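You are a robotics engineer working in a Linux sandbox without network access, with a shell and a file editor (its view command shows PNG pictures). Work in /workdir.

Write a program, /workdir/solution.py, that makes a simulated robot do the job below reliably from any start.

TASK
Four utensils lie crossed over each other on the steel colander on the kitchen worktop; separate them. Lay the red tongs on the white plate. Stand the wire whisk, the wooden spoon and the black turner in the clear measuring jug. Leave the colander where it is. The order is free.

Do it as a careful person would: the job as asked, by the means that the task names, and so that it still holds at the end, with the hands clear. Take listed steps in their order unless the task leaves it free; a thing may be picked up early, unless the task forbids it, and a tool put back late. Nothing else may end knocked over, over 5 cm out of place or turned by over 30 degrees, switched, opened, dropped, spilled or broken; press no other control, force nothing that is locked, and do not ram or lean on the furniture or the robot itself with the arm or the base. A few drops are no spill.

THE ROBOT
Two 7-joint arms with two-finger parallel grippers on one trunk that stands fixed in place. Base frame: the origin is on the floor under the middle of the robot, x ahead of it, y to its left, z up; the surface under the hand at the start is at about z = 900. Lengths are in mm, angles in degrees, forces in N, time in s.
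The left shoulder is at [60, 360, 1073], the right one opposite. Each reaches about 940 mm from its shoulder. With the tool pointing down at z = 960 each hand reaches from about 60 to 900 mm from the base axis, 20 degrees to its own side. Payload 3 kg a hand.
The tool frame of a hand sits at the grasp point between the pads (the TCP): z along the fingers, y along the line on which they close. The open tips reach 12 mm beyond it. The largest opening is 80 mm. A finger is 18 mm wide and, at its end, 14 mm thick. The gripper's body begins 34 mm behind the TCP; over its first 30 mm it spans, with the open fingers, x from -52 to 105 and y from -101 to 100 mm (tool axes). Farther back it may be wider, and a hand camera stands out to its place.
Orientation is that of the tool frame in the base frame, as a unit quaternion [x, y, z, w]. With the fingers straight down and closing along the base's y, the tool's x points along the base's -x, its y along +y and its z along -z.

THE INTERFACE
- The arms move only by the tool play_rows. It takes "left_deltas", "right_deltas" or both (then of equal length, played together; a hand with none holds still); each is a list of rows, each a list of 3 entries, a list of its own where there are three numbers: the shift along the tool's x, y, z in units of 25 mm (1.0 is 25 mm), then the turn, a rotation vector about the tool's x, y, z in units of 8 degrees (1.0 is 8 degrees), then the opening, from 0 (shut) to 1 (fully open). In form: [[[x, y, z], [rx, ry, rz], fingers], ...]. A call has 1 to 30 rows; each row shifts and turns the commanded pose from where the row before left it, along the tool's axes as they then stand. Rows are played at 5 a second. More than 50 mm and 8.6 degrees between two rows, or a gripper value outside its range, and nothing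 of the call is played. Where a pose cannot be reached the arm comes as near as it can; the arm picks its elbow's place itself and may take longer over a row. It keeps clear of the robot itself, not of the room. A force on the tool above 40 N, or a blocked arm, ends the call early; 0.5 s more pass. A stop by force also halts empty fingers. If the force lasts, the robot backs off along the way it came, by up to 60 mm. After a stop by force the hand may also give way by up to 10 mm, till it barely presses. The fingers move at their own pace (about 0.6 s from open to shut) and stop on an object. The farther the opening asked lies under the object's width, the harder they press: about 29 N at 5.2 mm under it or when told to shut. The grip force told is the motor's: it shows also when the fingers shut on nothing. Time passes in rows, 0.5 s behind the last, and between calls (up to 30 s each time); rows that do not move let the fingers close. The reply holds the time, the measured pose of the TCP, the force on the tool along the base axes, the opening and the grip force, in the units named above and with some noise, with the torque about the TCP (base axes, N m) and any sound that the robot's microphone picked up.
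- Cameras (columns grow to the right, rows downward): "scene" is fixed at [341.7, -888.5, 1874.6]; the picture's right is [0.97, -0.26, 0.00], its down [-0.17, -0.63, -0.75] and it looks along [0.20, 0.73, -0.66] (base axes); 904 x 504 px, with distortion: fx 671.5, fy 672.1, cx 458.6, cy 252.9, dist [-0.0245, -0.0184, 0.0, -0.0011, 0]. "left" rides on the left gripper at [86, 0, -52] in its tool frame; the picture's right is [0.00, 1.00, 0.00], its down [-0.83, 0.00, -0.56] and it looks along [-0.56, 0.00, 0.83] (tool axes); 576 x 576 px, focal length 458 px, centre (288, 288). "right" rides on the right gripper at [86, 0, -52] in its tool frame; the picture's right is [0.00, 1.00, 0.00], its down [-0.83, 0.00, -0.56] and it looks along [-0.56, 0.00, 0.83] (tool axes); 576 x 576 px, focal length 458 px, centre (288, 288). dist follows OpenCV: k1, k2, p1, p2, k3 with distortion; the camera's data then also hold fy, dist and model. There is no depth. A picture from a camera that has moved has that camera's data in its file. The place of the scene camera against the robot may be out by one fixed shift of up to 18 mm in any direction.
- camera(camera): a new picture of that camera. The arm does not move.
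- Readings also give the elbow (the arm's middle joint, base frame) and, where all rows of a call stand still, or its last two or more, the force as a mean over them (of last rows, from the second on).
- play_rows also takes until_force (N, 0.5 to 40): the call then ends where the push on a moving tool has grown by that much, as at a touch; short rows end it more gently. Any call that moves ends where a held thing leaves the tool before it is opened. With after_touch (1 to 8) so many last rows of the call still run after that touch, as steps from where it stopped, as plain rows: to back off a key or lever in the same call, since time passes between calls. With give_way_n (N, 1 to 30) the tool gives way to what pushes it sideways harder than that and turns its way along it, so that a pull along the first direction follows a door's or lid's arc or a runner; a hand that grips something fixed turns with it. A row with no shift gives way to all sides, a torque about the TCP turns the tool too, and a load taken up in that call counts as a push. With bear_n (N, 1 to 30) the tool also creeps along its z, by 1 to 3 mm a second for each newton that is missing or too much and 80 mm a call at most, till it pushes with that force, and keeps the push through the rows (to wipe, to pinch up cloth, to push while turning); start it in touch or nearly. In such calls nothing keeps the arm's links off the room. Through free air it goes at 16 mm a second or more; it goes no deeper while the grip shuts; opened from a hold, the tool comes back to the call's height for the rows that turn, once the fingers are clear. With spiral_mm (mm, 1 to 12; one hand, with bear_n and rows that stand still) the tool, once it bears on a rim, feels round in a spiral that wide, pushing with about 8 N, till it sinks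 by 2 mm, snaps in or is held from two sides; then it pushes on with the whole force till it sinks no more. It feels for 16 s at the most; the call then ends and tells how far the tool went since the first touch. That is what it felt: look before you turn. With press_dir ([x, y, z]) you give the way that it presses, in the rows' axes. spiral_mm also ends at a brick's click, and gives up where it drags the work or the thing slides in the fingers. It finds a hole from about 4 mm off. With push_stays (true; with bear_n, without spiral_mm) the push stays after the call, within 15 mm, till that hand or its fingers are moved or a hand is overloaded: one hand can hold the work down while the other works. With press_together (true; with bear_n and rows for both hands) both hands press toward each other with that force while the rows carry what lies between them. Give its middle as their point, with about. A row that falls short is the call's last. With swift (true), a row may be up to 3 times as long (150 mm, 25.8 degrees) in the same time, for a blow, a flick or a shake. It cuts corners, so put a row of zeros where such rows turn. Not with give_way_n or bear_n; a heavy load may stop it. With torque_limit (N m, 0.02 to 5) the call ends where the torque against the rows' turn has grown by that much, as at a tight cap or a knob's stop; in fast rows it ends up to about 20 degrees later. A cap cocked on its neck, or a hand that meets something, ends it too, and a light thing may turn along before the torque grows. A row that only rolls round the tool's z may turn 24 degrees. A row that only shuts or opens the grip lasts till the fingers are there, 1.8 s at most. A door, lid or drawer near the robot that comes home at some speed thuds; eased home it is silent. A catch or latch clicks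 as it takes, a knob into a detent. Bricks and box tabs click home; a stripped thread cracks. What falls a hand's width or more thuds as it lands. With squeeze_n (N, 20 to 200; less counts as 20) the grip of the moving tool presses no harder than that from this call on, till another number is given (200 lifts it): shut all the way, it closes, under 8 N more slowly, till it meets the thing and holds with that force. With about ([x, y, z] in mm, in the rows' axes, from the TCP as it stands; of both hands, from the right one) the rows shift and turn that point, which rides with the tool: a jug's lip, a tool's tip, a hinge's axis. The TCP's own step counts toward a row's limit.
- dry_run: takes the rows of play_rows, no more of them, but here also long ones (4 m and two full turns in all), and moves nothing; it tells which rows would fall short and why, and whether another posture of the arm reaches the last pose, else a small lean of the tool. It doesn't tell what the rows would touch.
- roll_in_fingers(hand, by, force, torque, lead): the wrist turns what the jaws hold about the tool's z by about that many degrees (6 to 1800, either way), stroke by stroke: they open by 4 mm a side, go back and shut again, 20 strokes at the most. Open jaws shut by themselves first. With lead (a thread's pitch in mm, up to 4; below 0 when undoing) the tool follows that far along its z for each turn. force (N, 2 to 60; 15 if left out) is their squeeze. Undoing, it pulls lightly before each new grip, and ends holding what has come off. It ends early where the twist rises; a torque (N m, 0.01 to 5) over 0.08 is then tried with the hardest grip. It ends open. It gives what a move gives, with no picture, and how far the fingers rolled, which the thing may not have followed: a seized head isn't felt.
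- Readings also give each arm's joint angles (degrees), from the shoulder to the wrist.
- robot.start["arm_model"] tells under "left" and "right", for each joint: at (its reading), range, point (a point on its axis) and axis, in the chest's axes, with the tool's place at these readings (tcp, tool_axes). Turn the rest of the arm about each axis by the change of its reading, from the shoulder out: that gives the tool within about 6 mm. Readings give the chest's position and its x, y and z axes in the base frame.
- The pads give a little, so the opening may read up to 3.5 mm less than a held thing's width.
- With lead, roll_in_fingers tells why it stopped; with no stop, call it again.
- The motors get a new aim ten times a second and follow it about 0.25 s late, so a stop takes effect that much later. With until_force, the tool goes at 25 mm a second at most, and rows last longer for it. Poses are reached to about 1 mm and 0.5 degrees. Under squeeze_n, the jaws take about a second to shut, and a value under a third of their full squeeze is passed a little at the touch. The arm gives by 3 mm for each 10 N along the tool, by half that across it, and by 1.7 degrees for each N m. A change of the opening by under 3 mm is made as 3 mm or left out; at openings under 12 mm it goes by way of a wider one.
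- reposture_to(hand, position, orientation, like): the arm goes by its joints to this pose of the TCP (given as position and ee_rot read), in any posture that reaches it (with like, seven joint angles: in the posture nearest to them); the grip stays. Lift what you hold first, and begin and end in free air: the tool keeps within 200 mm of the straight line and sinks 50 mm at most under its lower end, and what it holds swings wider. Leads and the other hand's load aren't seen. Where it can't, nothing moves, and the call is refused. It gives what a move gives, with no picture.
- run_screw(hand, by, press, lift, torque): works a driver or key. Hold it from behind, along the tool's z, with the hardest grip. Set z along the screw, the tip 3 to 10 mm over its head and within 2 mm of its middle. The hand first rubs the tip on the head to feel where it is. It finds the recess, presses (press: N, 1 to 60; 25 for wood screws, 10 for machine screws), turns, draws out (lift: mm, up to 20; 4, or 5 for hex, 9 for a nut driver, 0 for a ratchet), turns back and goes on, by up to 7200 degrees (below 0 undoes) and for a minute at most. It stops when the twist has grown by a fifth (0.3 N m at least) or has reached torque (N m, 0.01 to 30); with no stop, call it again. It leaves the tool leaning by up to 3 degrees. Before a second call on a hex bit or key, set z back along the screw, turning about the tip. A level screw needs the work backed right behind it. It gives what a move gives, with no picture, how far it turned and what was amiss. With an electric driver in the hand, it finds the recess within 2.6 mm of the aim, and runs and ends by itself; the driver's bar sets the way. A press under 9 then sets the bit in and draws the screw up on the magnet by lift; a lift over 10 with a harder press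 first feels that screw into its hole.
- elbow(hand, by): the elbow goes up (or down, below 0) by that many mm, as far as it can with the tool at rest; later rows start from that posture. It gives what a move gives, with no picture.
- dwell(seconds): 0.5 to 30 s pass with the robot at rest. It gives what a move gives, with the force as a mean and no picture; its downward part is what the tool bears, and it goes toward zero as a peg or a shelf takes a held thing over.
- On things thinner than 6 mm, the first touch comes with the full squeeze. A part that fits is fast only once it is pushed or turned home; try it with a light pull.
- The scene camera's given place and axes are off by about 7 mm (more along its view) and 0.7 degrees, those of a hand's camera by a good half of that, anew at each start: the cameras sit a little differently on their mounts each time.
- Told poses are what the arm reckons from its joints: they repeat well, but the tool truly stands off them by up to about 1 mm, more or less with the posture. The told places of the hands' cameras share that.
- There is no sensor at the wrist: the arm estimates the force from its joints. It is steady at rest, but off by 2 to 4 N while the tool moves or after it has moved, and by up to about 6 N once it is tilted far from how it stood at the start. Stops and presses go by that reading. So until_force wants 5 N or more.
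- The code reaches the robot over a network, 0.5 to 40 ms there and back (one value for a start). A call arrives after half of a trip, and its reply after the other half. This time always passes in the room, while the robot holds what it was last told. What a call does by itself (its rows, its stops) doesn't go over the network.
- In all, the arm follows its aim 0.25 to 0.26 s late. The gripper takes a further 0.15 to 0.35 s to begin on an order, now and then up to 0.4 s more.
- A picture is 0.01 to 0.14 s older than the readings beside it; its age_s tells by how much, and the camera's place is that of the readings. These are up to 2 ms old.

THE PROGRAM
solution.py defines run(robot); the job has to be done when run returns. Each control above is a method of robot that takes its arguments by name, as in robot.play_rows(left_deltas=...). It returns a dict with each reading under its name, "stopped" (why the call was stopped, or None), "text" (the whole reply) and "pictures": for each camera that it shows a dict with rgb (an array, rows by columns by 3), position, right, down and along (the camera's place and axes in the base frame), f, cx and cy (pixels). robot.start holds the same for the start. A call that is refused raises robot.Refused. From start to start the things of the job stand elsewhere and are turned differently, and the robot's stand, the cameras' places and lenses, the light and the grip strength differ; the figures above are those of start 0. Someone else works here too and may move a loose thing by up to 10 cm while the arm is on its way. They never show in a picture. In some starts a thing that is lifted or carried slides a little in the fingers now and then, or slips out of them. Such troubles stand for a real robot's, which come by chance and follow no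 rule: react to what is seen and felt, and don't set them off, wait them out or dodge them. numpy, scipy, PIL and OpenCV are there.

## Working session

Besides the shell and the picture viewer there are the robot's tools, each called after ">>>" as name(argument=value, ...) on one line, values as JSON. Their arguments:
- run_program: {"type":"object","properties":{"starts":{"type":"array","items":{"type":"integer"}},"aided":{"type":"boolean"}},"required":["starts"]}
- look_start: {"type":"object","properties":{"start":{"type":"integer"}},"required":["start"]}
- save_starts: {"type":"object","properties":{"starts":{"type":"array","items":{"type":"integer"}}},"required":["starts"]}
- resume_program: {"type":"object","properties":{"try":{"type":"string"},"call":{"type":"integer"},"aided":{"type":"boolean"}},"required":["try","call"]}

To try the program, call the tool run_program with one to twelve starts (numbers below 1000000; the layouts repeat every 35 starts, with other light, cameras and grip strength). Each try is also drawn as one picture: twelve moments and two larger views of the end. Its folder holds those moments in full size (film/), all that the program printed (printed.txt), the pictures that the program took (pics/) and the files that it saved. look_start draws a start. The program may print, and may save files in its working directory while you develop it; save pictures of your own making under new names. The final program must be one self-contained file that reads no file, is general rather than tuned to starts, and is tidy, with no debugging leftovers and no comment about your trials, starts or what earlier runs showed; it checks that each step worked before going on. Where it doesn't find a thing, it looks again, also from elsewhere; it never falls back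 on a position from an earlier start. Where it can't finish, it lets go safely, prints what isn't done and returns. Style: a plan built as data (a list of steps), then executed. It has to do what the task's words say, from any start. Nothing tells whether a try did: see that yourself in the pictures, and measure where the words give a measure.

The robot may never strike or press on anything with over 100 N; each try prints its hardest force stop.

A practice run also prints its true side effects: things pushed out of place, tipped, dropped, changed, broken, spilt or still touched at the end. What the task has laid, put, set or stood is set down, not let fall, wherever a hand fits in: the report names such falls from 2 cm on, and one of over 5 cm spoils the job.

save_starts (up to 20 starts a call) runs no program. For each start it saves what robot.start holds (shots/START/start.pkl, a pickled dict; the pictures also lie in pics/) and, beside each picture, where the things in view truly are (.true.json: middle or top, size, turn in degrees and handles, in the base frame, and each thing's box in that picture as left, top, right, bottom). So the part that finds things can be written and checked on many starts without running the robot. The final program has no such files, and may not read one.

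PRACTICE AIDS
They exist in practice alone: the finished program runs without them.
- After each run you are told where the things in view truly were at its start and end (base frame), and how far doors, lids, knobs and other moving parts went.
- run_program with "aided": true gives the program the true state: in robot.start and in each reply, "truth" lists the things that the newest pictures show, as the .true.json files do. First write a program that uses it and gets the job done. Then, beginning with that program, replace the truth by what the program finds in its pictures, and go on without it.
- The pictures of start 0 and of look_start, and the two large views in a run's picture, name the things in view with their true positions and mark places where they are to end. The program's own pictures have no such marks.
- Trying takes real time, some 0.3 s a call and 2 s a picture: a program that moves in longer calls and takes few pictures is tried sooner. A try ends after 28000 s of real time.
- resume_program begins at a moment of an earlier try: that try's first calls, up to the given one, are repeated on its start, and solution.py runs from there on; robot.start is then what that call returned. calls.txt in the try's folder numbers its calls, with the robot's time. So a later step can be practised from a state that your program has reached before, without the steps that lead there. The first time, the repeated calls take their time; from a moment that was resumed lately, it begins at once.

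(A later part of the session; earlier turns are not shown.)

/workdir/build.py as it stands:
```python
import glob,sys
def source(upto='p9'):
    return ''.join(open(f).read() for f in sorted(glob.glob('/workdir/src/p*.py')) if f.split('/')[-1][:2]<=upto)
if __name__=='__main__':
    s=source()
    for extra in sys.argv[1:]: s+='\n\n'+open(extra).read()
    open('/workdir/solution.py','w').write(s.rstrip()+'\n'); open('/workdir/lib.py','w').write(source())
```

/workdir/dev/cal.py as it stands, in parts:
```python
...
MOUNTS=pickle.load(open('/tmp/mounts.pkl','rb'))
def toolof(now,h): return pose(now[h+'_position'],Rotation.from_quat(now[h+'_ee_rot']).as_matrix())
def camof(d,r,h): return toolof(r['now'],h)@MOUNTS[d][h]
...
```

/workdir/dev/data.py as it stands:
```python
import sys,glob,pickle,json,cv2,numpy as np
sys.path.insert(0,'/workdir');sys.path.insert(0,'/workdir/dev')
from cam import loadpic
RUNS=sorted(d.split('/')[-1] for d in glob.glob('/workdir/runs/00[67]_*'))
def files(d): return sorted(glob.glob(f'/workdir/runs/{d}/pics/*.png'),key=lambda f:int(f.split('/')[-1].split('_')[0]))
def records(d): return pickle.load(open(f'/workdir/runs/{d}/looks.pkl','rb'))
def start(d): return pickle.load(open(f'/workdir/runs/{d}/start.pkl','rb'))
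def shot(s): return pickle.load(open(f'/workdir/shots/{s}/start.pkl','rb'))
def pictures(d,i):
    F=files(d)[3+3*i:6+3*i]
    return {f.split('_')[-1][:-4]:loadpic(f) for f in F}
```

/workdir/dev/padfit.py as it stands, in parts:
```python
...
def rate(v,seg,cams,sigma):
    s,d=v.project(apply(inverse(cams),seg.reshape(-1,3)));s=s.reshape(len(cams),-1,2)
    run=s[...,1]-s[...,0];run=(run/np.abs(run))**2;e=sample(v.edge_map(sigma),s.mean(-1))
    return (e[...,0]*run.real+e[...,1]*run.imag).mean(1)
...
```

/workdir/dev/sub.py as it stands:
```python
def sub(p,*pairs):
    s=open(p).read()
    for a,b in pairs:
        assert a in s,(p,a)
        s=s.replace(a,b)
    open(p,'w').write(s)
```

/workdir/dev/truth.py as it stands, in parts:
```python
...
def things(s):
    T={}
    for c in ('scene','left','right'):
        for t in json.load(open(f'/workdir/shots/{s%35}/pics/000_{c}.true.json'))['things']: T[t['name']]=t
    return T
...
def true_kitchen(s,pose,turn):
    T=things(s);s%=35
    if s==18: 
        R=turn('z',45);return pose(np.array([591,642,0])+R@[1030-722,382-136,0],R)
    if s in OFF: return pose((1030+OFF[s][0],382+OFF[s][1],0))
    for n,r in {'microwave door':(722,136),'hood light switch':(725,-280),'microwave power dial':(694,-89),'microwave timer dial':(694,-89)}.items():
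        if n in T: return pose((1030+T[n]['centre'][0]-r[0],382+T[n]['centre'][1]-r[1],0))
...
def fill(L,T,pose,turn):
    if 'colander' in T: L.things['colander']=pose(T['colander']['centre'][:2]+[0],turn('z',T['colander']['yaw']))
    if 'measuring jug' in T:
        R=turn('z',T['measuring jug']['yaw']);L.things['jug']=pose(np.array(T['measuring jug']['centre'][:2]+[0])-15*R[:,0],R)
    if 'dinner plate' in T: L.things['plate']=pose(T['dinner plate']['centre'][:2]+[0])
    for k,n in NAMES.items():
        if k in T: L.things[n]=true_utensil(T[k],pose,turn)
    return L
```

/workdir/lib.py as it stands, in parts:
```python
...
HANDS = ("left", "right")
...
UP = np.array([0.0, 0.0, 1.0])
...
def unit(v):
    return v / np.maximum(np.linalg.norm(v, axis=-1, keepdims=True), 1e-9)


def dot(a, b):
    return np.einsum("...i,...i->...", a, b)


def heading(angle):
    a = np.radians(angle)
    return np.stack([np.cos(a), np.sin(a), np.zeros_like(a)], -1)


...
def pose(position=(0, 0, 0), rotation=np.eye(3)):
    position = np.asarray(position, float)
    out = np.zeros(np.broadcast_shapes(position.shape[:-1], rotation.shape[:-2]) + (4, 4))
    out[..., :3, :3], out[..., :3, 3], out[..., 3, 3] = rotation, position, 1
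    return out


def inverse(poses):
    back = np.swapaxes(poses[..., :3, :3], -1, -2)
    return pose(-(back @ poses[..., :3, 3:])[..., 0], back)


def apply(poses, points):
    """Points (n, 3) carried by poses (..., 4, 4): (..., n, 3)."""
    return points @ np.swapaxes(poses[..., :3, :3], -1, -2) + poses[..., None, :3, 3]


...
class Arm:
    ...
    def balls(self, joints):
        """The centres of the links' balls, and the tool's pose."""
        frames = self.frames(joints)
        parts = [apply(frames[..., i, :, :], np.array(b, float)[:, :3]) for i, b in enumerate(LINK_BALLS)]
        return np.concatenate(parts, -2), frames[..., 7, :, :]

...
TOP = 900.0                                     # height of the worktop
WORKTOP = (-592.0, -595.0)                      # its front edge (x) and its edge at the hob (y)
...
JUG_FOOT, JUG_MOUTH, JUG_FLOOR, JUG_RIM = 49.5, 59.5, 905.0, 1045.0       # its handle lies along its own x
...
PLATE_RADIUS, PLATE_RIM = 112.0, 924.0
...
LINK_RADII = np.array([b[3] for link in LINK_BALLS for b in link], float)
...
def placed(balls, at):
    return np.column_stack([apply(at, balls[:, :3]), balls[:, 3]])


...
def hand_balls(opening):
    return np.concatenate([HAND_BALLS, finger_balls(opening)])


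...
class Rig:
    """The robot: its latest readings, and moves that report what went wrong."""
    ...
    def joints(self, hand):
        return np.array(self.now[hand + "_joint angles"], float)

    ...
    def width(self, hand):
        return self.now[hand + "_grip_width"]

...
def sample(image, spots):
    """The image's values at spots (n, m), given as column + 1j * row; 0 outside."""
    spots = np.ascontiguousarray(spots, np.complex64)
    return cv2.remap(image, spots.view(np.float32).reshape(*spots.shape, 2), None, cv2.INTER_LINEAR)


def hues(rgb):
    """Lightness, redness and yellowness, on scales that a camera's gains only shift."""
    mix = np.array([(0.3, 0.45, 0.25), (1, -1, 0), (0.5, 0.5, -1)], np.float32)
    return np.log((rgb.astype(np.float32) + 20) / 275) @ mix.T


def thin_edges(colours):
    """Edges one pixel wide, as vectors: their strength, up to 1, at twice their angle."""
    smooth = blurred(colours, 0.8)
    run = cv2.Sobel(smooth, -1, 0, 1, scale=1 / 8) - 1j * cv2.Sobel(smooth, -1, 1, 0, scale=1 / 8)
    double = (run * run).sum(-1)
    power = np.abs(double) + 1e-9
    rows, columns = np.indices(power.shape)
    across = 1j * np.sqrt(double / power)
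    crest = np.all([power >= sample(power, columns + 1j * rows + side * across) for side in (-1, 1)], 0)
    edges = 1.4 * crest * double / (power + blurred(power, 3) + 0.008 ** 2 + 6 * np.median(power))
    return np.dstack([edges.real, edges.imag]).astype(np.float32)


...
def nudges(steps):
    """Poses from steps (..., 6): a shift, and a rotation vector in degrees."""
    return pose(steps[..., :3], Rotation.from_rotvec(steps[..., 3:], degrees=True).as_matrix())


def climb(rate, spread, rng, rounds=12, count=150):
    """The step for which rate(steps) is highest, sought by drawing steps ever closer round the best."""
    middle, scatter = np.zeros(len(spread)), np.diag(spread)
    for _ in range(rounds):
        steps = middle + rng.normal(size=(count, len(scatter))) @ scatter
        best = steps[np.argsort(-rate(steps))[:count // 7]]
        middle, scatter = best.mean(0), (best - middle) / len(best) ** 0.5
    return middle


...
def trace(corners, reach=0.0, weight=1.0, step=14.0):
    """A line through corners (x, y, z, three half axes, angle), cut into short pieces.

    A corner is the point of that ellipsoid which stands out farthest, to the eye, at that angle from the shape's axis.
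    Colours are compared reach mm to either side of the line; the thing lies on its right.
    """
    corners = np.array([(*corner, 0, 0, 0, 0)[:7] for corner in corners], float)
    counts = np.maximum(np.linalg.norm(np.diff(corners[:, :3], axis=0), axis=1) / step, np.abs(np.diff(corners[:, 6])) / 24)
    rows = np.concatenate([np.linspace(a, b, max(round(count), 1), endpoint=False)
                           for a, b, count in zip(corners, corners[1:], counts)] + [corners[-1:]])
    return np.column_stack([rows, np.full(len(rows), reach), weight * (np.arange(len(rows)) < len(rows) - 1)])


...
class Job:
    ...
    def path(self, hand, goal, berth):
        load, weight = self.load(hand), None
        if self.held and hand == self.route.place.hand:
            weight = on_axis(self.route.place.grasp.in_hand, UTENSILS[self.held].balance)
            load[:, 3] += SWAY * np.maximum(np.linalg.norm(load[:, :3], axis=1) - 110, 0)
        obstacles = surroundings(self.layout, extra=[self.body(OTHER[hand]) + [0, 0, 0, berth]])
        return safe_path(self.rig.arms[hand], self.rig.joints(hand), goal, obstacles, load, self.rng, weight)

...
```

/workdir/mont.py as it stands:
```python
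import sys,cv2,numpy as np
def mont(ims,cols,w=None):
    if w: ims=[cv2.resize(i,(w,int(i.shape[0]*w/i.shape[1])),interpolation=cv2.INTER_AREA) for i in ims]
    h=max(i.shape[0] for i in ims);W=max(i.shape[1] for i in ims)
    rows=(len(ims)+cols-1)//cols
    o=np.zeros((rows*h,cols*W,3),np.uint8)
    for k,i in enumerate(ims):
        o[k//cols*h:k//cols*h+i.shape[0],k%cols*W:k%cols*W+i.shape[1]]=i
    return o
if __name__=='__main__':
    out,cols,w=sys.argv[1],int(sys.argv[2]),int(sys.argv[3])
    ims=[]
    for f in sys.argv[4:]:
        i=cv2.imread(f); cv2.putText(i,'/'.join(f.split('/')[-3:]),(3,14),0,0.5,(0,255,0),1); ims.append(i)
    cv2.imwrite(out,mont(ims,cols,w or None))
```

View /workdir/v/a.png

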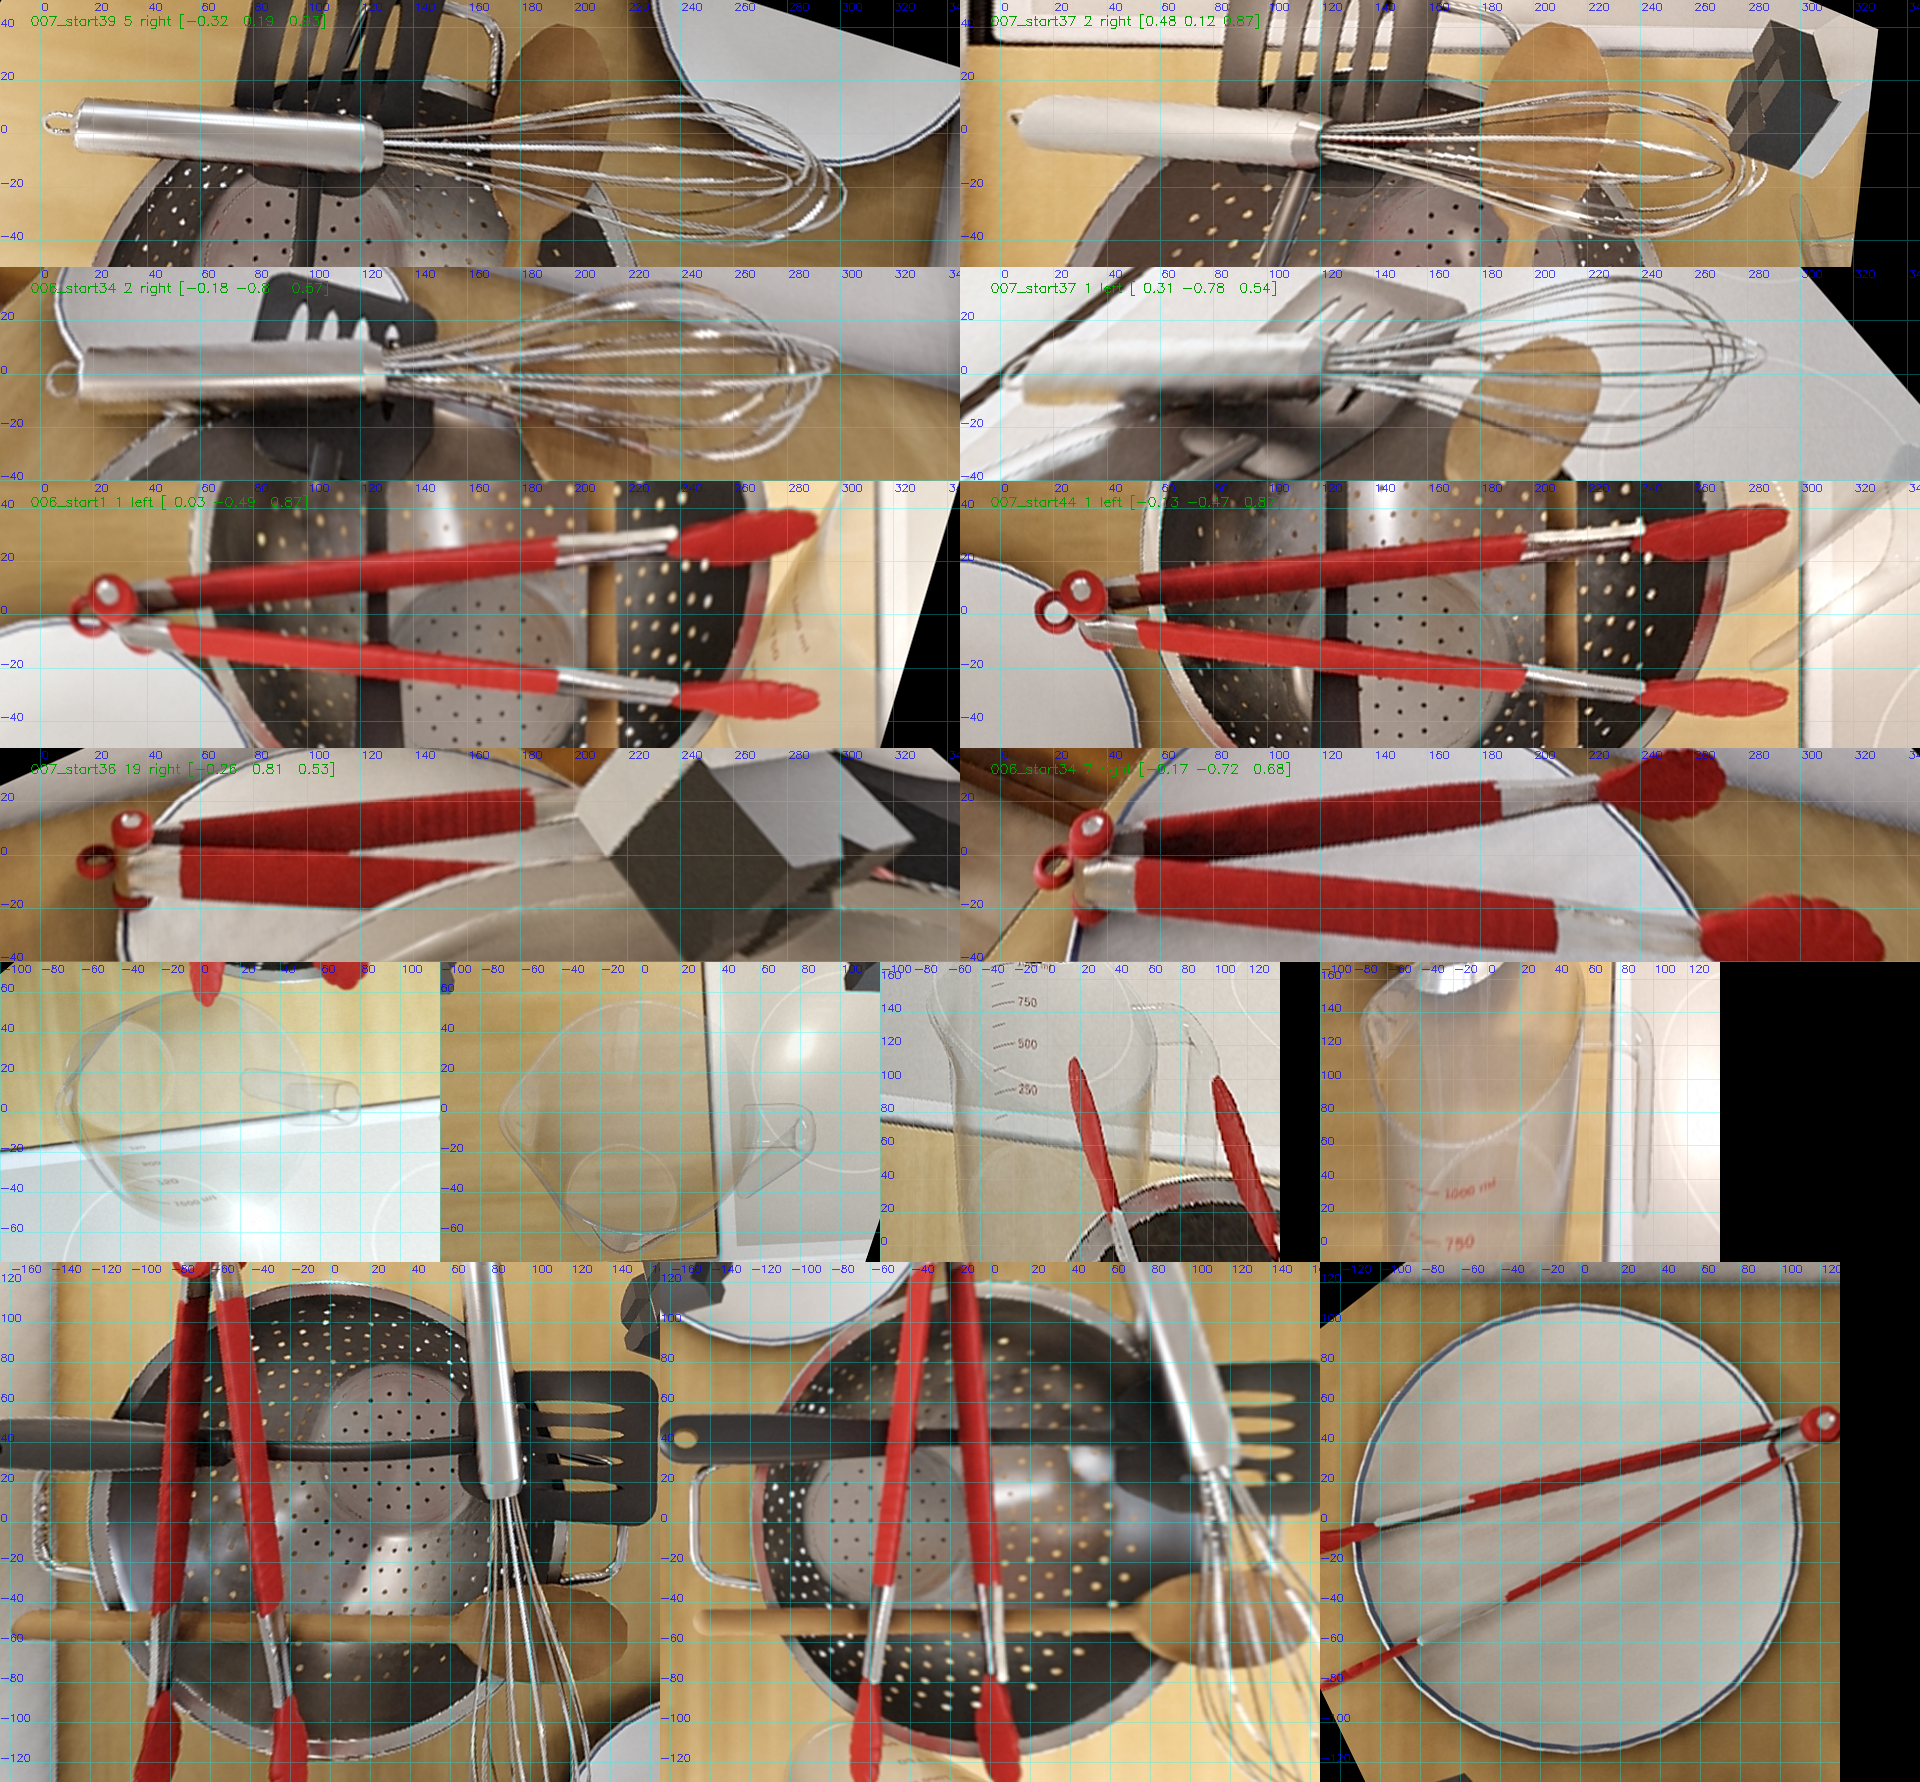

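```bash
cd /workdir && cat > src/p6_views.py <<'E'

# ---------------------------------------------------------------------------------- outlines

def trace(corners, reach=0.0, weight=1.0, step=14.0):
    """A line through corners (x, y, z, three half axes, angle), cut into short pieces.

    A corner is that point of its ellipsoid which, to the eye, stands out farthest at that angle from the shape's axis.
    Colours are compared reach mm to either side of the line.  The thing lies on the line's right.
    """
    corners = np.array([(*corner, 0, 0, 0, 0)[:7] for corner in corners], float)
    change = np.diff(corners, axis=0)
    counts = np.maximum(np.linalg.norm(change[:, :3], axis=1) / step, np.abs(change[:, 6]) / 24)
    rows = np.concatenate([np.linspace(a, b, max(round(count), 1), endpoint=False)
                           for a, b, count in zip(corners, corners[1:], counts)] + [corners[-1:]])
    return np.column_stack([rows, np.full(len(rows), reach), weight * (np.arange(len(rows)) < len(rows) - 1)])


def both_sides(corners, *options, **more):
    """A line, and its mirror image about the shape's axis."""
    line = trace(corners, *options, **more)
    back = line[::-1] * [1, -1, 1, 1, 1, 1, -1, 1, 1]
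    back[:, 8] = line[:, 8]
    return np.concatenate([line, back])


def arc(radius, height, count, *options, start=180, end=0):
    return both_sides(radius * heading(np.linspace(start, end, count + 1)) + height * UP, *options, step=np.inf)


@dataclass
class Tint:
    """A colour in hues, how much it varies, and how small a step toward it counts in full."""
    colour: tuple
    spread: tuple
    step: float = 1.0
    strict: float = 0.5     # what it costs if the thing is not of this colour


class Shape:
    def __init__(self, tint, *lines, axis=(1, 0, 0)):
        rows = np.concatenate(lines).astype(np.float32)
        self.tint, self.axis = tint, np.array(axis, np.float32)
        self.centres, self.radii, self.angles = rows[:, :3], rows[:, 3:6], np.radians(rows[:, 6:7])
        self.reach, self.weights = rows[:-1, 7], rows[:-1, 8] / rows[:, 8].sum()
        self.middle = (self.centres.min(0) + self.centres.max(0)) / 2

    def seen_from(self, eyes):
        """The corners as each eye sees them, and how squarely it does."""
        sight = unit(self.centres - eyes[:, None])
        lengthwise = sight @ self.axis
        way = (np.cos(self.angles) * (self.axis - lengthwise[..., None] * sight)
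               + np.sin(self.angles) * (sight @ np.cross(np.eye(3, dtype=np.float32), self.axis)))
        square = np.where(self.radii.any(1), np.minimum(4 * (1 - lengthwise ** 2), 1), 1)
        return self.centres + self.radii * unit(self.radii * way), square


def tongs_shape(spread):
    def arm(x, side, *rest):
        return (x, side * (4.0 + spread * (x - 18) / 255), 0, *rest)

    lines = [both_sides([(13, 0, 0, 8, 8, 3, 180), (13, 0, 0, 8, 8, 3, 120)], 1.5)]
    for s in (-1, 1):
        for sense in (1, -1):
            lines += [trace([arm(x, s, *radii, sense * angle) for x, *radii, angle in corners][::sense], reach, step=21)
                      for reach, corners in (
                          (2, [(44, 0, 2.5, 9.5, 90), (190, 0, 2, 9.5, 90)]), (0, [(191, 0, 1.5, 7, 90), (232, 0, 1.5, 6, 90)]),
                          (2.5, [(259, 28, 4, 15, angle) for angle in (130, 105, 90, 75, 50, 0)]))]
    return Shape(Tint((-1.05, 1.15, 0.6), (0.6, 0.35, 0.35)), *lines)


def balloon(share, weight):
    return both_sides([(x, 0, 0, long * share ** 0.3, share * r, share * r, angle) for x, long, r, angle in (
        (128, 0, 6.5, 90), (150, 0, 11, 90), (180, 0, 19, 90), (206, 0, 25, 90), (236, 52, 29, 97), (236, 52, 29, 78),
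        (236, 52, 29, 60), (236, 52, 29, 36))], 0, weight)


BLACK = Tint((-1.45, 0.03, 0.05), (0.45, 0.22, 0.25))
PAD_LINES = ([(2.5, 40, 12.3), (6, 40, 12.2), (8.5, 49.5, 10.5), (8.5, 49.6, -4.8)], [(8.5, 49.6, -4.8), (8.5, 40.2, -4.8)],
             [(-7.9, 40, 5.9), (-7.7, 40, 9.1), (-5.6, 40, 11.6), (-1.6, 40, 12.2)],
             [(8.5, 48.3, -5), (-8.4, 48.2, -5), (-8.4, 40.1, -4.8), (-8.1, 40, 1.5)])
PADS = Shape(BLACK, *[both_sides(line, reach, step=2.2) for line, reach in zip(PAD_LINES, (0.8, 0, 0.8, 0.8))])
SHUT_TONGS = tongs_shape(1)
SHAPES = {
    "kitchen": Shape(Tint((-0.55, 0.22, 0.7), (0.7, 0.25, 0.3)), trace(
        [(0, 0, TOP), (0, WORKTOP[1], TOP), (*WORKTOP, TOP), (WORKTOP[0], 0, TOP), (0, 0, TOP)], 14, step=35)),
    "plate": Shape(Tint((-0.3, 0.03, 0.06), (0.5, 0.25, 0.22)), arc(110.5, PLATE_RIM, 24, 9)),
    "colander": Shape(Tint((-0.9, 0.08, 0.12), (1.2, 0.25, 0.25), strict=0.2), arc(118, 1024, 24, 5), arc(110, 1024, 20, 0, 0.7), *[
        both_sides([(s * x, s * y, 1022) for x, y in ((120, 30), (136, 29), (144, 24), (146, 14), (146, 0))], step=8) for s in (-1, 1)]),
    "jug": Shape(
        Tint((-0.4, 0.0, 0.0), (2.0, 0.3, 0.3), step=0.3, strict=0),
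        arc(59, JUG_RIM, 15, 4, start=140), both_sides([(-72, 0, 1044), (-69, 8, 1044), (-46, 37, 1045)], 4, step=10),
        arc(48, TOP + 3, 12, 4), both_sides([(0, 0, 908, 50, 50, 0, 90), (0, 0, 1030, 58, 58, 0, 90)], 4),
        both_sides([(62, 10, 1039), (82, 10, 1037), (94, 10, 1022), (96, 9, 930)], 0, 0.7), axis=UP),
    "tongs": tongs_shape(28),
    "whisk": Shape(
        Tint((-0.35, 0.04, 0.06), (0.9, 0.25, 0.22), strict=0.3),
        both_sides([(11, 0, 0, 1, 10, 10, 180), (11, 0, 0, 1, 10, 10, 90), (117, 0, 0, 0, 10, 10, 90)], 3, step=10),
        both_sides([(117, 0, 0, 5, 10, 10, 90), (117, 0, 0, 5, 10, 10, 45)], 2), balloon(1, 1), balloon(0.55, 0.4)),
    "spoon": Shape(
        Tint((-0.65, 0.42, 0.7), (0.7, 0.17, 0.3), step=0.6),
        both_sides([(5, 0, 0, 5, 6.3, 6.3, 180), (5, 0, 0, 5, 6.3, 6.3, 90), (214, 0, 0, 0, 6.3, 6.3, 90)], 3),
        both_sides([(258, 0, 1.5, 41, 24, 5, angle) for angle in (145, 125, 110, 97, 84, 70, 52, 28, 0)], 3)),
    "turner": Shape(
        BLACK,
        both_sides([(10, 0, 0, 12, 12, 6, 180), (10, 0, 0, 12, 12, 6, 90), (55, 0, 1, 0, 11.5, 7, 90), (119, 0, 2, 0, 9, 6, 90)], 3),
        both_sides([(123, 0, 3.5, 0, 4.7, 2.5, 90), (160, 0, 5, 0, 4.7, 2.5, 90), (192, 0, 3, 0, 4.7, 2.5, 90),
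                    (220, 0, -3, 0, 4.7, 2.5, 90)], 2),
        both_sides([(224, 7, -7), (228, 20, -7), (248, 32, -6), (270, 36, -5), (316, 37, -2), (325, 28, -2), (325, 0, -2)], 3)),
}


# ---------------------------------------------------------------------------------- pictures

def camera_pose(picture):
    return pose(picture["position"], np.column_stack([picture["right"], picture["down"], picture["along"]]))


def blurred(image, sigma):
    return cv2.GaussianBlur(image, (0, 0), sigma)


def sample(image, spots):
    """The image's values at spots (n, m), given as column + 1j * row; 0 outside."""
    spots = np.ascontiguousarray(spots, np.complex64)
    return cv2.remap(image, spots.view(np.float32).reshape(*spots.shape, 2), None, cv2.INTER_LINEAR)


def hues(rgb):
    """Lightness, redness and yellowness, on scales that a camera's gains only shift."""
    mix = np.array([(0.3, 0.45, 0.25), (1, -1, 0), (0.5, 0.5, -1)], np.float32)
    return np.log((rgb.astype(np.float32) + 20) / 275) @ mix.T


def thin_edges(colours):
    """Edges one pixel wide, as vectors: their strength, up to 1, at twice their angle."""
    smooth = blurred(colours, 0.8)
    run = cv2.Sobel(smooth, -1, 0, 1, scale=1 / 8) - 1j * cv2.Sobel(smooth, -1, 1, 0, scale=1 / 8)
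    double = (run * run).sum(-1)
    power = np.abs(double) + 1e-9
    rows, columns = np.indices(power.shape)
    across = 1j * np.sqrt(double / power)
    crest = np.all([power >= sample(power, columns + 1j * rows + side * across) for side in (-1, 1)], 0)
    edges = 1.4 * crest * double / (power + blurred(power, 3) + 0.008 ** 2 + 6 * np.median(power))
    return np.dstack([edges.real, edges.imag]).astype(np.float32)


class View:
    """A picture without its distortion, and the pose of the camera that took it."""

    def __init__(self, name, picture):
        self.name, self.camera, self.focal = name, camera_pose(picture), picture["f"]
        self.centre = complex(picture["cx"] - 0.5, picture["cy"] - 0.5)
        rgb = np.asarray(picture["rgb"])
        if picture.get("dist") is not None:
            lens, plain = (np.array([(self.focal, 0, self.centre.real), (0, fy, self.centre.imag), (0, 0, 1)])
                           for fy in (picture.get("fy", self.focal), self.focal))
            source = cv2.initUndistortRectifyMap(lens, np.array(picture["dist"]), None, plain, rgb.shape[1::-1], cv2.CV_32FC1)
            rgb = cv2.remap(rgb, *source, cv2.INTER_CUBIC, borderMode=cv2.BORDER_REPLICATE)
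        self.rgb, self.colours = rgb, hues(rgb)
        self.edges = thin_edges(self.colours)
        self.maps = {}

    def edge_map(self, sigma):
        if sigma not in self.maps:
            wide = blurred(self.edges, sigma) * np.float32(sigma * 2.5)
            size = np.linalg.norm(wide, axis=-1, keepdims=True) + 1e-6
            self.maps[sigma] = wide * np.tanh(size) / size
        return self.maps[sigma]

    def tint_map(self, tint, sigma):
        """How far each pixel is from the tint."""
        if (tint.colour, sigma) not in self.maps:
            off = (blurred(self.colours, 0.7) - np.float32(tint.colour)) / np.float32(tint.spread)
            self.maps[tint.colour, sigma] = blurred(np.minimum(np.sqrt(dot(off, off)), 4), sigma / 2)
        return self.maps[tint.colour, sigma]

    def project(self, seen):
        """The spots and depths of points given in the camera's frame."""
        depth = np.maximum(seen[..., 2], 1)
        return self.centre + (seen[..., 0] + 1j * seen[..., 1]) * (self.focal / depth), depth

    def cover(self, balls):
        """For each pixel, the depth at which the balls begin to hide things."""
        spots, depths = self.project(apply(inverse(self.camera), balls[:, :3]))
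        image = np.full(self.rgb.shape[:2], 9999, np.float32)
        for i in np.argsort(-depths):
            if depths[i] > balls[i, 3] and abs(spots[i]) < 9999:
                cv2.circle(image, (round(spots[i].real), round(spots[i].imag)), round(self.focal * balls[i, 3] / depths[i]),
                           float(depths[i]), -1)
        return image

    def pieces(self, shape, poses):
        """The pieces of the shape's outline at each pose: their spots, directions, depths and weights."""
        local = (inverse(self.camera) @ poses).astype(np.float32)
        corners, square = shape.seen_from(-(local[:, None, :3, 3] @ local[:, :3, :3])[:, 0])
        spots, depth = self.project(corners @ np.swapaxes(local[:, :3, :3], 1, 2) + local[:, None, :3, 3])
        run = np.diff(spots, axis=1)
        return spots[:, :-1] + run / 2, run / (np.abs(run) + 1e-6), depth[:, 1:], square[:, 1:] * shape.weights

    def evidence(self, shape, poses, tolerance, cover):
        """How well the picture bears out each pose (up to 1), and what share of the outline it shows."""
        spots, run, depth, weight = self.pieces(shape, poses)
        weight *= (sample(cover, spots) > depth) & (depth > 40)
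        sigma = 1.2 * 2 ** (min(round(np.log2(1 + (tolerance * self.focal / np.median(depth[::7]) / 1.2) ** 2)), 7) / 2)
        edge, double = sample(self.edge_map(sigma), spots), run * run
        edge = edge[..., 0] * double.real + edge[..., 1] * double.imag
        inward = 1j * run * np.maximum(shape.reach * self.focal / depth, np.float32(0.8 * sigma))
        inside, outside = (sample(self.tint_map(shape.tint, sigma), spots + side * inward) for side in (1, -1))
        colour = np.tanh((outside - inside) / shape.tint.step) / 2 - shape.tint.strict * np.clip(inside - 1.3, 0, 1)
        return dot(weight, np.where(shape.reach > 0, edge / 2 + colour, edge)), weight.sum(1)


def nudges(steps):
    """Poses from steps (..., 6): a shift, and a rotation vector in degrees."""
    return pose(steps[..., :3], Rotation.from_rotvec(steps[..., 3:], degrees=True).as_matrix())


def climb(rate, spread, rng, rounds=12, count=150):
    """The step for which rate(steps) is highest, sought by drawing steps ever closer round the best."""
    middle, scatter = np.zeros(len(spread)), np.diag(spread)
    for _ in range(rounds):
        steps = middle + rng.normal(size=(count, len(scatter))) @ scatter
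        best = steps[np.argsort(-rate(steps))[:count // 7]]
        middle, scatter = best.mean(0), (best - middle) / len(best) ** 0.5
    return middle
E
python3 build.py; cat >> dev/cal.py <<'E'
def getview(d,i,r,h,P=None):
    v=View(h,(P or pictures(d,i))[h])
    if h!='scene': v.camera=camof(d,r,h)
    return v
def draw(v,shape,at,im=None,k=1,col=(0,255,0),inner=True):
    if im is None: im=cv2.resize(v.rgb[...,::-1],None,fx=k,fy=k,interpolation=cv2.INTER_CUBIC)
    s,run,dep,w=(a[0] for a in v.pieces(shape,at[None]))
    for s_,r_,d_,w_,re in zip(s,run,dep,w,shape.reach):
        if w_<=0 or d_<40 or abs(s_)>3000: continue
        P=lambda z:(int(((z.real+.5)*k-.5)*8),int(((z.imag+.5)*k-.5)*8))
        cv2.line(im,P(s_-r_*2.5/k),P(s_+r_*2.5/k),col,1,cv2.LINE_AA,3)
        if re>0 and inner: cv2.circle(im,P(s_+1j*r_*re*v.focal/d_),4,(255,0,255),-1,8,3)
    return im
E
python3 - <<'E'
import sys;sys.path.insert(0,'dev')
from cal import *
from truth import true_kitchen
ims=[]
for d,i,h in (('007_start44',2,'right'),('007_start50',1,'right')):
    r=records(d)[i];v=getview(d,i,r,h);im=None
    for n,at in {**r['truth'],'kitchen':true_kitchen(r['s'],pose,turn)}.items(): im=draw(v,SHAPES[n],at,im,1.7)
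    draw(v,PADS,toolof(r['now'],h),im,1.7);ims.append(im)
    cov=v.cover(np.zeros((0,4)))
    print({n:(len(SHAPES[n].weights),np.round(v.evidence(SHAPES[n],at[None],2,cov),2).ravel().tolist()) for n,at in r['truth'].items()})
cv2.imwrite('v/a.png',mont(ims,2))
import time
P=r['truth']['spoon']@nudges(np.random.normal(size=(10000,6)));t=time.time();v.evidence(SHAPES['spoon'],P,2,cov);print(time.time()-t)
t=time.time();[v.evidence(SHAPES['spoon'],P[:150],2,cov) for _ in range(20)];print((time.time()-t)/20)
t=time.time();getview(d,i,r,h);print(time.time()-t)
E
```

```text
{'colander': (119, [0.3799999952316284, 1.0]), 'jug': (109, [0.1899999976158142, 0.5899999737739563]), 'plate': (49, [0.4000000059604645, 1.0]), 'tongs': (77, [-0.3199999928474426, 1.0]), 'whisk': (85, [0.15000000596046448, 1.0]), 'spoon': (57, [-0.5099999904632568, 1.0]), 'turner': (65, [0.05000000074505806, 1.0])}
{'colander': (119, [0.05000000074505806, 0.20999999344348907]), 'jug': (109, [0.27000001072883606, 0.9100000262260437]), 'plate': (49, [0.0, 0.0]), 'tongs': (77, [-0.12999999523162842, 0.44999998807907104]), 'whisk': (85, [0.0, 0.0]), 'spoon': (57, [-0.20999999344348907, 0.2800000011920929]), 'turner': (65, [0.0, 0.0])}
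0.06648540496826172
0.0011829853057861329
0.07087445259094238
```

View /workdir/v/a.png

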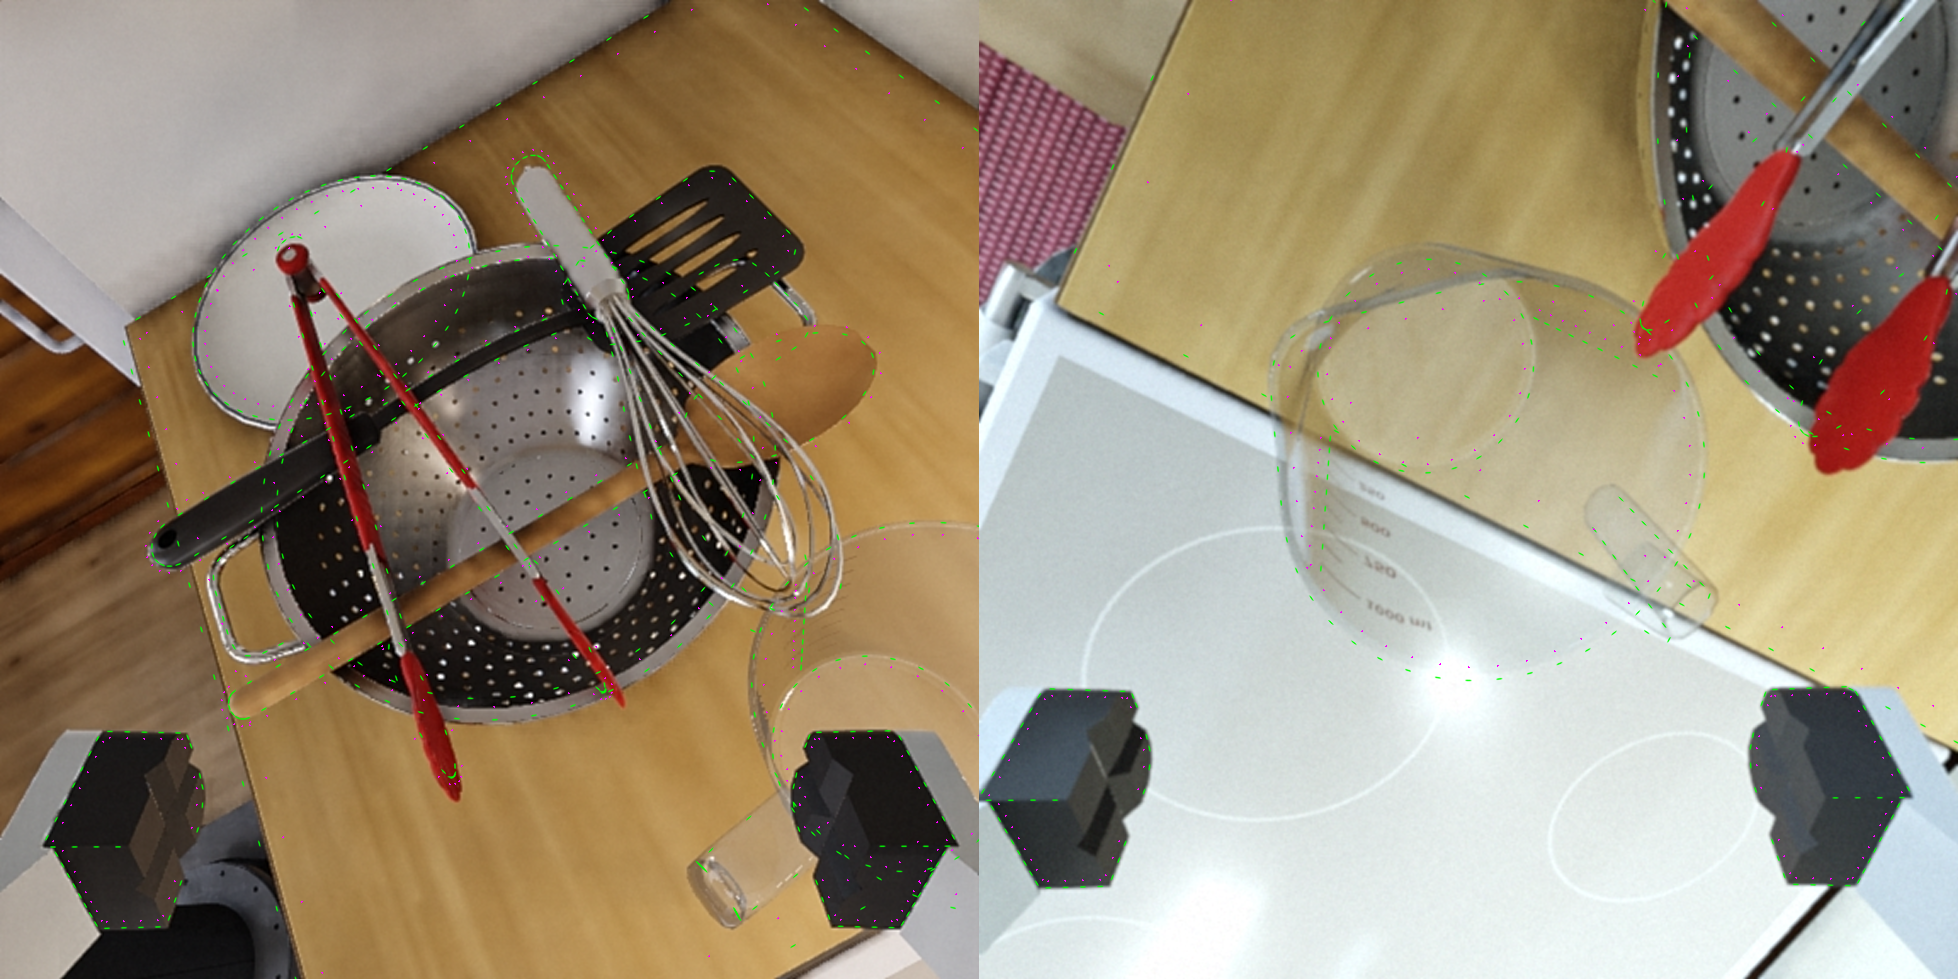

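```bash
cd /workdir && python3 - <<'E'
import sys;sys.path.insert(0,'dev')
from sub import sub
sub('src/p6_views.py',("+ np.sin(self.angles) * (sight @ np.cross(np.eye(3, dtype=np.float32), self.axis)))","+ np.sin(self.angles) * (sight @ np.cross(self.axis, np.eye(3, dtype=np.float32))))"),
('''def nudges(steps):
    """Poses from steps (..., 6): a shift, and a rotation vector in degrees."""
    return pose(steps[..., :3], Rotation.from_rotvec(steps[..., 3:], degrees=True).as_matrix())
''','''def nudges(steps, pivot=np.zeros(3)):
    """Poses from steps (..., 6): a shift, and a rotation vector in degrees about the pivot."""
    rotation = Rotation.from_rotvec(steps[..., 3:].reshape(-1, 3), degrees=True).as_matrix().reshape(*steps.shape[:-1], 3, 3)
    return pose(steps[..., :3] + pivot - rotation @ pivot, rotation)
'''))
open('src/p6_views.py','a').write('''

class Match:
    """Fits a shape to several views at once.

    freedom: how far the shape may shift and turn in its own frame, for each mm that a fit may be out.
    """

    def __init__(self, shape, freedom, views, blockers, rng):
        self.shape, self.freedom, self.rng = shape, np.array(freedom, float), rng
        self.views = [(view, view.cover(blockers)) for view in views]

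    def evidence(self, poses, tolerance):
        """The views' evidence for each pose, and how much of the outline they show, both summed."""
        batches = np.array_split(poses, len(poses) // 2000 + 1)
        return sum(np.concatenate([view.evidence(self.shape, batch, tolerance, cover) for batch in batches], 1)
                   for view, cover in self.views)

    def search(self, poses, tolerance=8.0, keep=300, bias=lambda poses: 0):
        """Let the best of the poses improve step by step, ever fewer of them, till one is left."""
        poses = poses[np.argsort(-self.evidence(poses, tolerance)[0] - bias(poses))[:keep]]
        while len(poses) > 1:
            steps = self.rng.normal(size=(len(poses), int(np.clip(3000 / len(poses), 16, 80)), 6)) * self.freedom * tolerance * 0.5
            steps[:, 0] = 0
            tried = (poses[:, None] @ nudges(steps, self.shape.middle)).reshape(-1, 4, 4)
            scores = (self.evidence(tried, tolerance)[0] + bias(tried)).reshape(len(poses), -1)
            best = np.argsort(-scores.max(1))[:int(0.55 * len(poses))]
            poses, tolerance = tried.reshape(len(poses), -1, 4, 4)[best, scores.argmax(1)[best]], max(0.8 * tolerance, 2)
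        return self.polish(poses[0], bias)

    def polish(self, at, bias=lambda poses: 0):
        for tolerance in (2.0, 0.8):
            def rate(steps):
                tried = at @ nudges(steps, self.shape.middle)
                return self.evidence(tried, tolerance)[0] + bias(tried)
            at = at @ nudges(climb(rate, self.freedom * tolerance, self.rng, 8), self.shape.middle)
        return at
''')
E
python3 build.py; cat >> dev/cal.py <<'E'
FREE={'kitchen':(1,1,0,0,0,.15),'plate':(1,1,0,0,0,0),'colander':(1,1,0,0,0,.8),'jug':(1,1,0,0,0,1.5),'tongs':(1.3,1,1,2,.45,.45),'whisk':(1.3,1,1,0,.45,.45),'spoon':(1.3,1,1,3,.45,.45),'turner':(1.3,1,1,2,.45,.45)}
def robot_balls(d,r,rig=None):
    rig=rig or Rig(type('R',(),{'start':start(d)}));rig.now=r['now'];o=[]
    for h in HANDS:
        links,tool=rig.arms[h].balls(rig.joints(h));o+=[np.column_stack([links,LINK_RADII]),placed(hand_balls(rig.width(h)),tool)]
    return np.concatenate(o)
E
cat > dev/colours.py <<'E'
from cal import *
from truth import true_kitchen
np.set_printoptions(precision=2,suppress=True,linewidth=170)
out={};rng=np.random.default_rng(0);fits={}
for d in RUNS:
    r=records(d)[2];V=[getview(d,2,r,h) for h in HANDS];rb=robot_balls(d,r);T={**r['truth'],'kitchen':true_kitchen(r['s'],pose,turn)};F={}
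    r0=records(d)[0];V0=[getview(d,0,r0,h) for h in HANDS];r1=records(d)[1];V1=[getview(d,1,r1,h) for h in HANDS]
    for n,at in T.items():
        vs,b={'kitchen':(V0,robot_balls(d,r0)),'plate':(V0,robot_balls(d,r0)),'jug':(V1,robot_balls(d,r1))}.get(n,(V,rb))
        m=Match(SHAPES[n],FREE[n],vs,b,rng);f=m.search(at@nudges(rng.normal(size=(300,6))*m.freedom*5,m.shape.middle),4,30);F[n]=f
        sc,sh=m.evidence(f[None],1)[:,0];loc=inverse(at)@f
        e=np.r_[apply(loc,m.shape.middle[None])[0]-m.shape.middle,Rotation.from_matrix(loc[:3,:3]).as_rotvec(degrees=True),sc/sh,sh]
        out.setdefault(n,[]).append(e)
        for v,cov in m.views:
            s,run,dep,w=v.pieces(m.shape,f[None]);ok=((sample(cov,s)>dep)&(w>0)&(m.shape.reach>0))[0]
            if ok.sum()>8: out.setdefault(('c',n),{})[d,v.name]=np.median(sample(v.colours,s+1j*run*m.shape.reach*v.focal/dep)[0][ok],0)
    fits[d]=F
pickle.dump(fits,open('/tmp/fits.pkl','wb'))
for n in T:
    e=np.array(out[n]);print(n,'mean',e.mean(0),'sd',e.std(0),'minq',e[:,6].min().round(2))
K=out['c','kitchen']
for n in T:
    C=out['c',n];c=np.array(list(C.values()));rel=np.array([C[k]-K[k] for k in C if k in K])
    print(n,np.median(c,0),c.std(0),c.min(0),c.max(0),'rel',np.median(rel,0),rel.std(0))
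E
time python3 dev/colours.py
```

```text
colander mean [-1.52 -1.24 -0.    0.    0.   -0.39  0.32  2.  ] sd [1.42 1.28 0.   0.   0.   0.63 0.02 0.  ] minq 0.26
jug mean [-0.13 -0.59 -0.    0.    0.   -0.01  0.42  1.25] sd [1.75 1.5  0.   0.   0.   0.82 0.08 0.31] minq 0.25
plate mean [-3.92 -0.97  0.    0.    0.    0.    0.84  1.16] sd [1.82 1.78 0.   0.   0.   0.   0.06 0.22] minq 0.71
tongs mean [ 6.35 -0.26  1.04  0.8   0.33 -0.29  0.54  2.  ] sd [2.05 1.63 2.4  1.14 2.04 0.43 0.05 0.  ] minq 0.43
whisk mean [ 6.17 -0.82  2.09  0.02 -0.99 -1.22  0.52  1.99] sd [3.36 2.82 3.5  0.04 2.01 2.55 0.06 0.02] minq 0.42
spoon mean [ 0.01  0.42 -0.4  -2.09 -0.35 -0.11  0.46  2.  ] sd [2.66 2.95 4.02 8.35 1.08 0.67 0.06 0.  ] minq 0.31
turner mean [-1.72 -1.21  1.69  2.02 -0.45 -0.27  0.36  2.  ] sd [2.06 1.69 2.17 1.33 0.83 0.65 0.05 0.01] minq 0.29
kitchen mean [ 2.22 -3.95 -0.    0.    0.   -0.22  0.48  1.18] sd [1.01 6.08 0.   0.   0.   0.7  0.08 0.11] minq 0.25
colander [-0.97  0.12  0.16] [0.22 0.05 0.05] [-1.29  0.01  0.04] [-0.36  0.23  0.28] rel [-0.21 -0.08 -0.34] [0.26 0.06 0.11]
jug [-0.6   0.16  0.33] [0.18 0.05 0.1 ] [-0.82  0.    0.  ] [-0.01  0.22  0.44] rel [ 0.04 -0.03 -0.14] [0.19 0.05 0.12]
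plate [-0.31  0.02  0.04] [0.11 0.03 0.04] [-0.53 -0.06 -0.04] [-0.12  0.09  0.12] rel [ 0.46 -0.19 -0.49] [0.15 0.03 0.06]
tongs [-1.41  1.21  0.72] [0.18 0.13 0.08] [-1.72  0.9   0.5 ] [-0.79  1.31  0.86] rel [-0.78  0.99  0.16] [0.2  0.13 0.12]
whisk [-0.41  0.05  0.08] [0.16 0.04 0.04] [-0.73 -0.04 -0.02] [-0.01  0.11  0.15] rel [ 0.27 -0.15 -0.42] [0.2  0.04 0.09]
spoon [-0.85  0.29  0.56] [0.17 0.05 0.06] [-1.1   0.15  0.43] [-0.23  0.38  0.66] rel [-0.17  0.09  0.04] [0.18 0.04 0.1 ]
turner [-1.57  0.1   0.12] [0.17 0.04 0.05] [-1.81 -0.03 -0.01] [-1.03  0.18  0.22] rel [-0.84 -0.11 -0.39] [0.24 0.05 0.1 ]
kitchen [-0.71  0.19  0.49] [0.21 0.06 0.11] [-0.98  0.    0.14] [-0.05  0.29  0.65] rel [0. 0. 0.] [0. 0. 0.]
real	0m35.336s
user	0m35.350s
sys	0m0.721s
```

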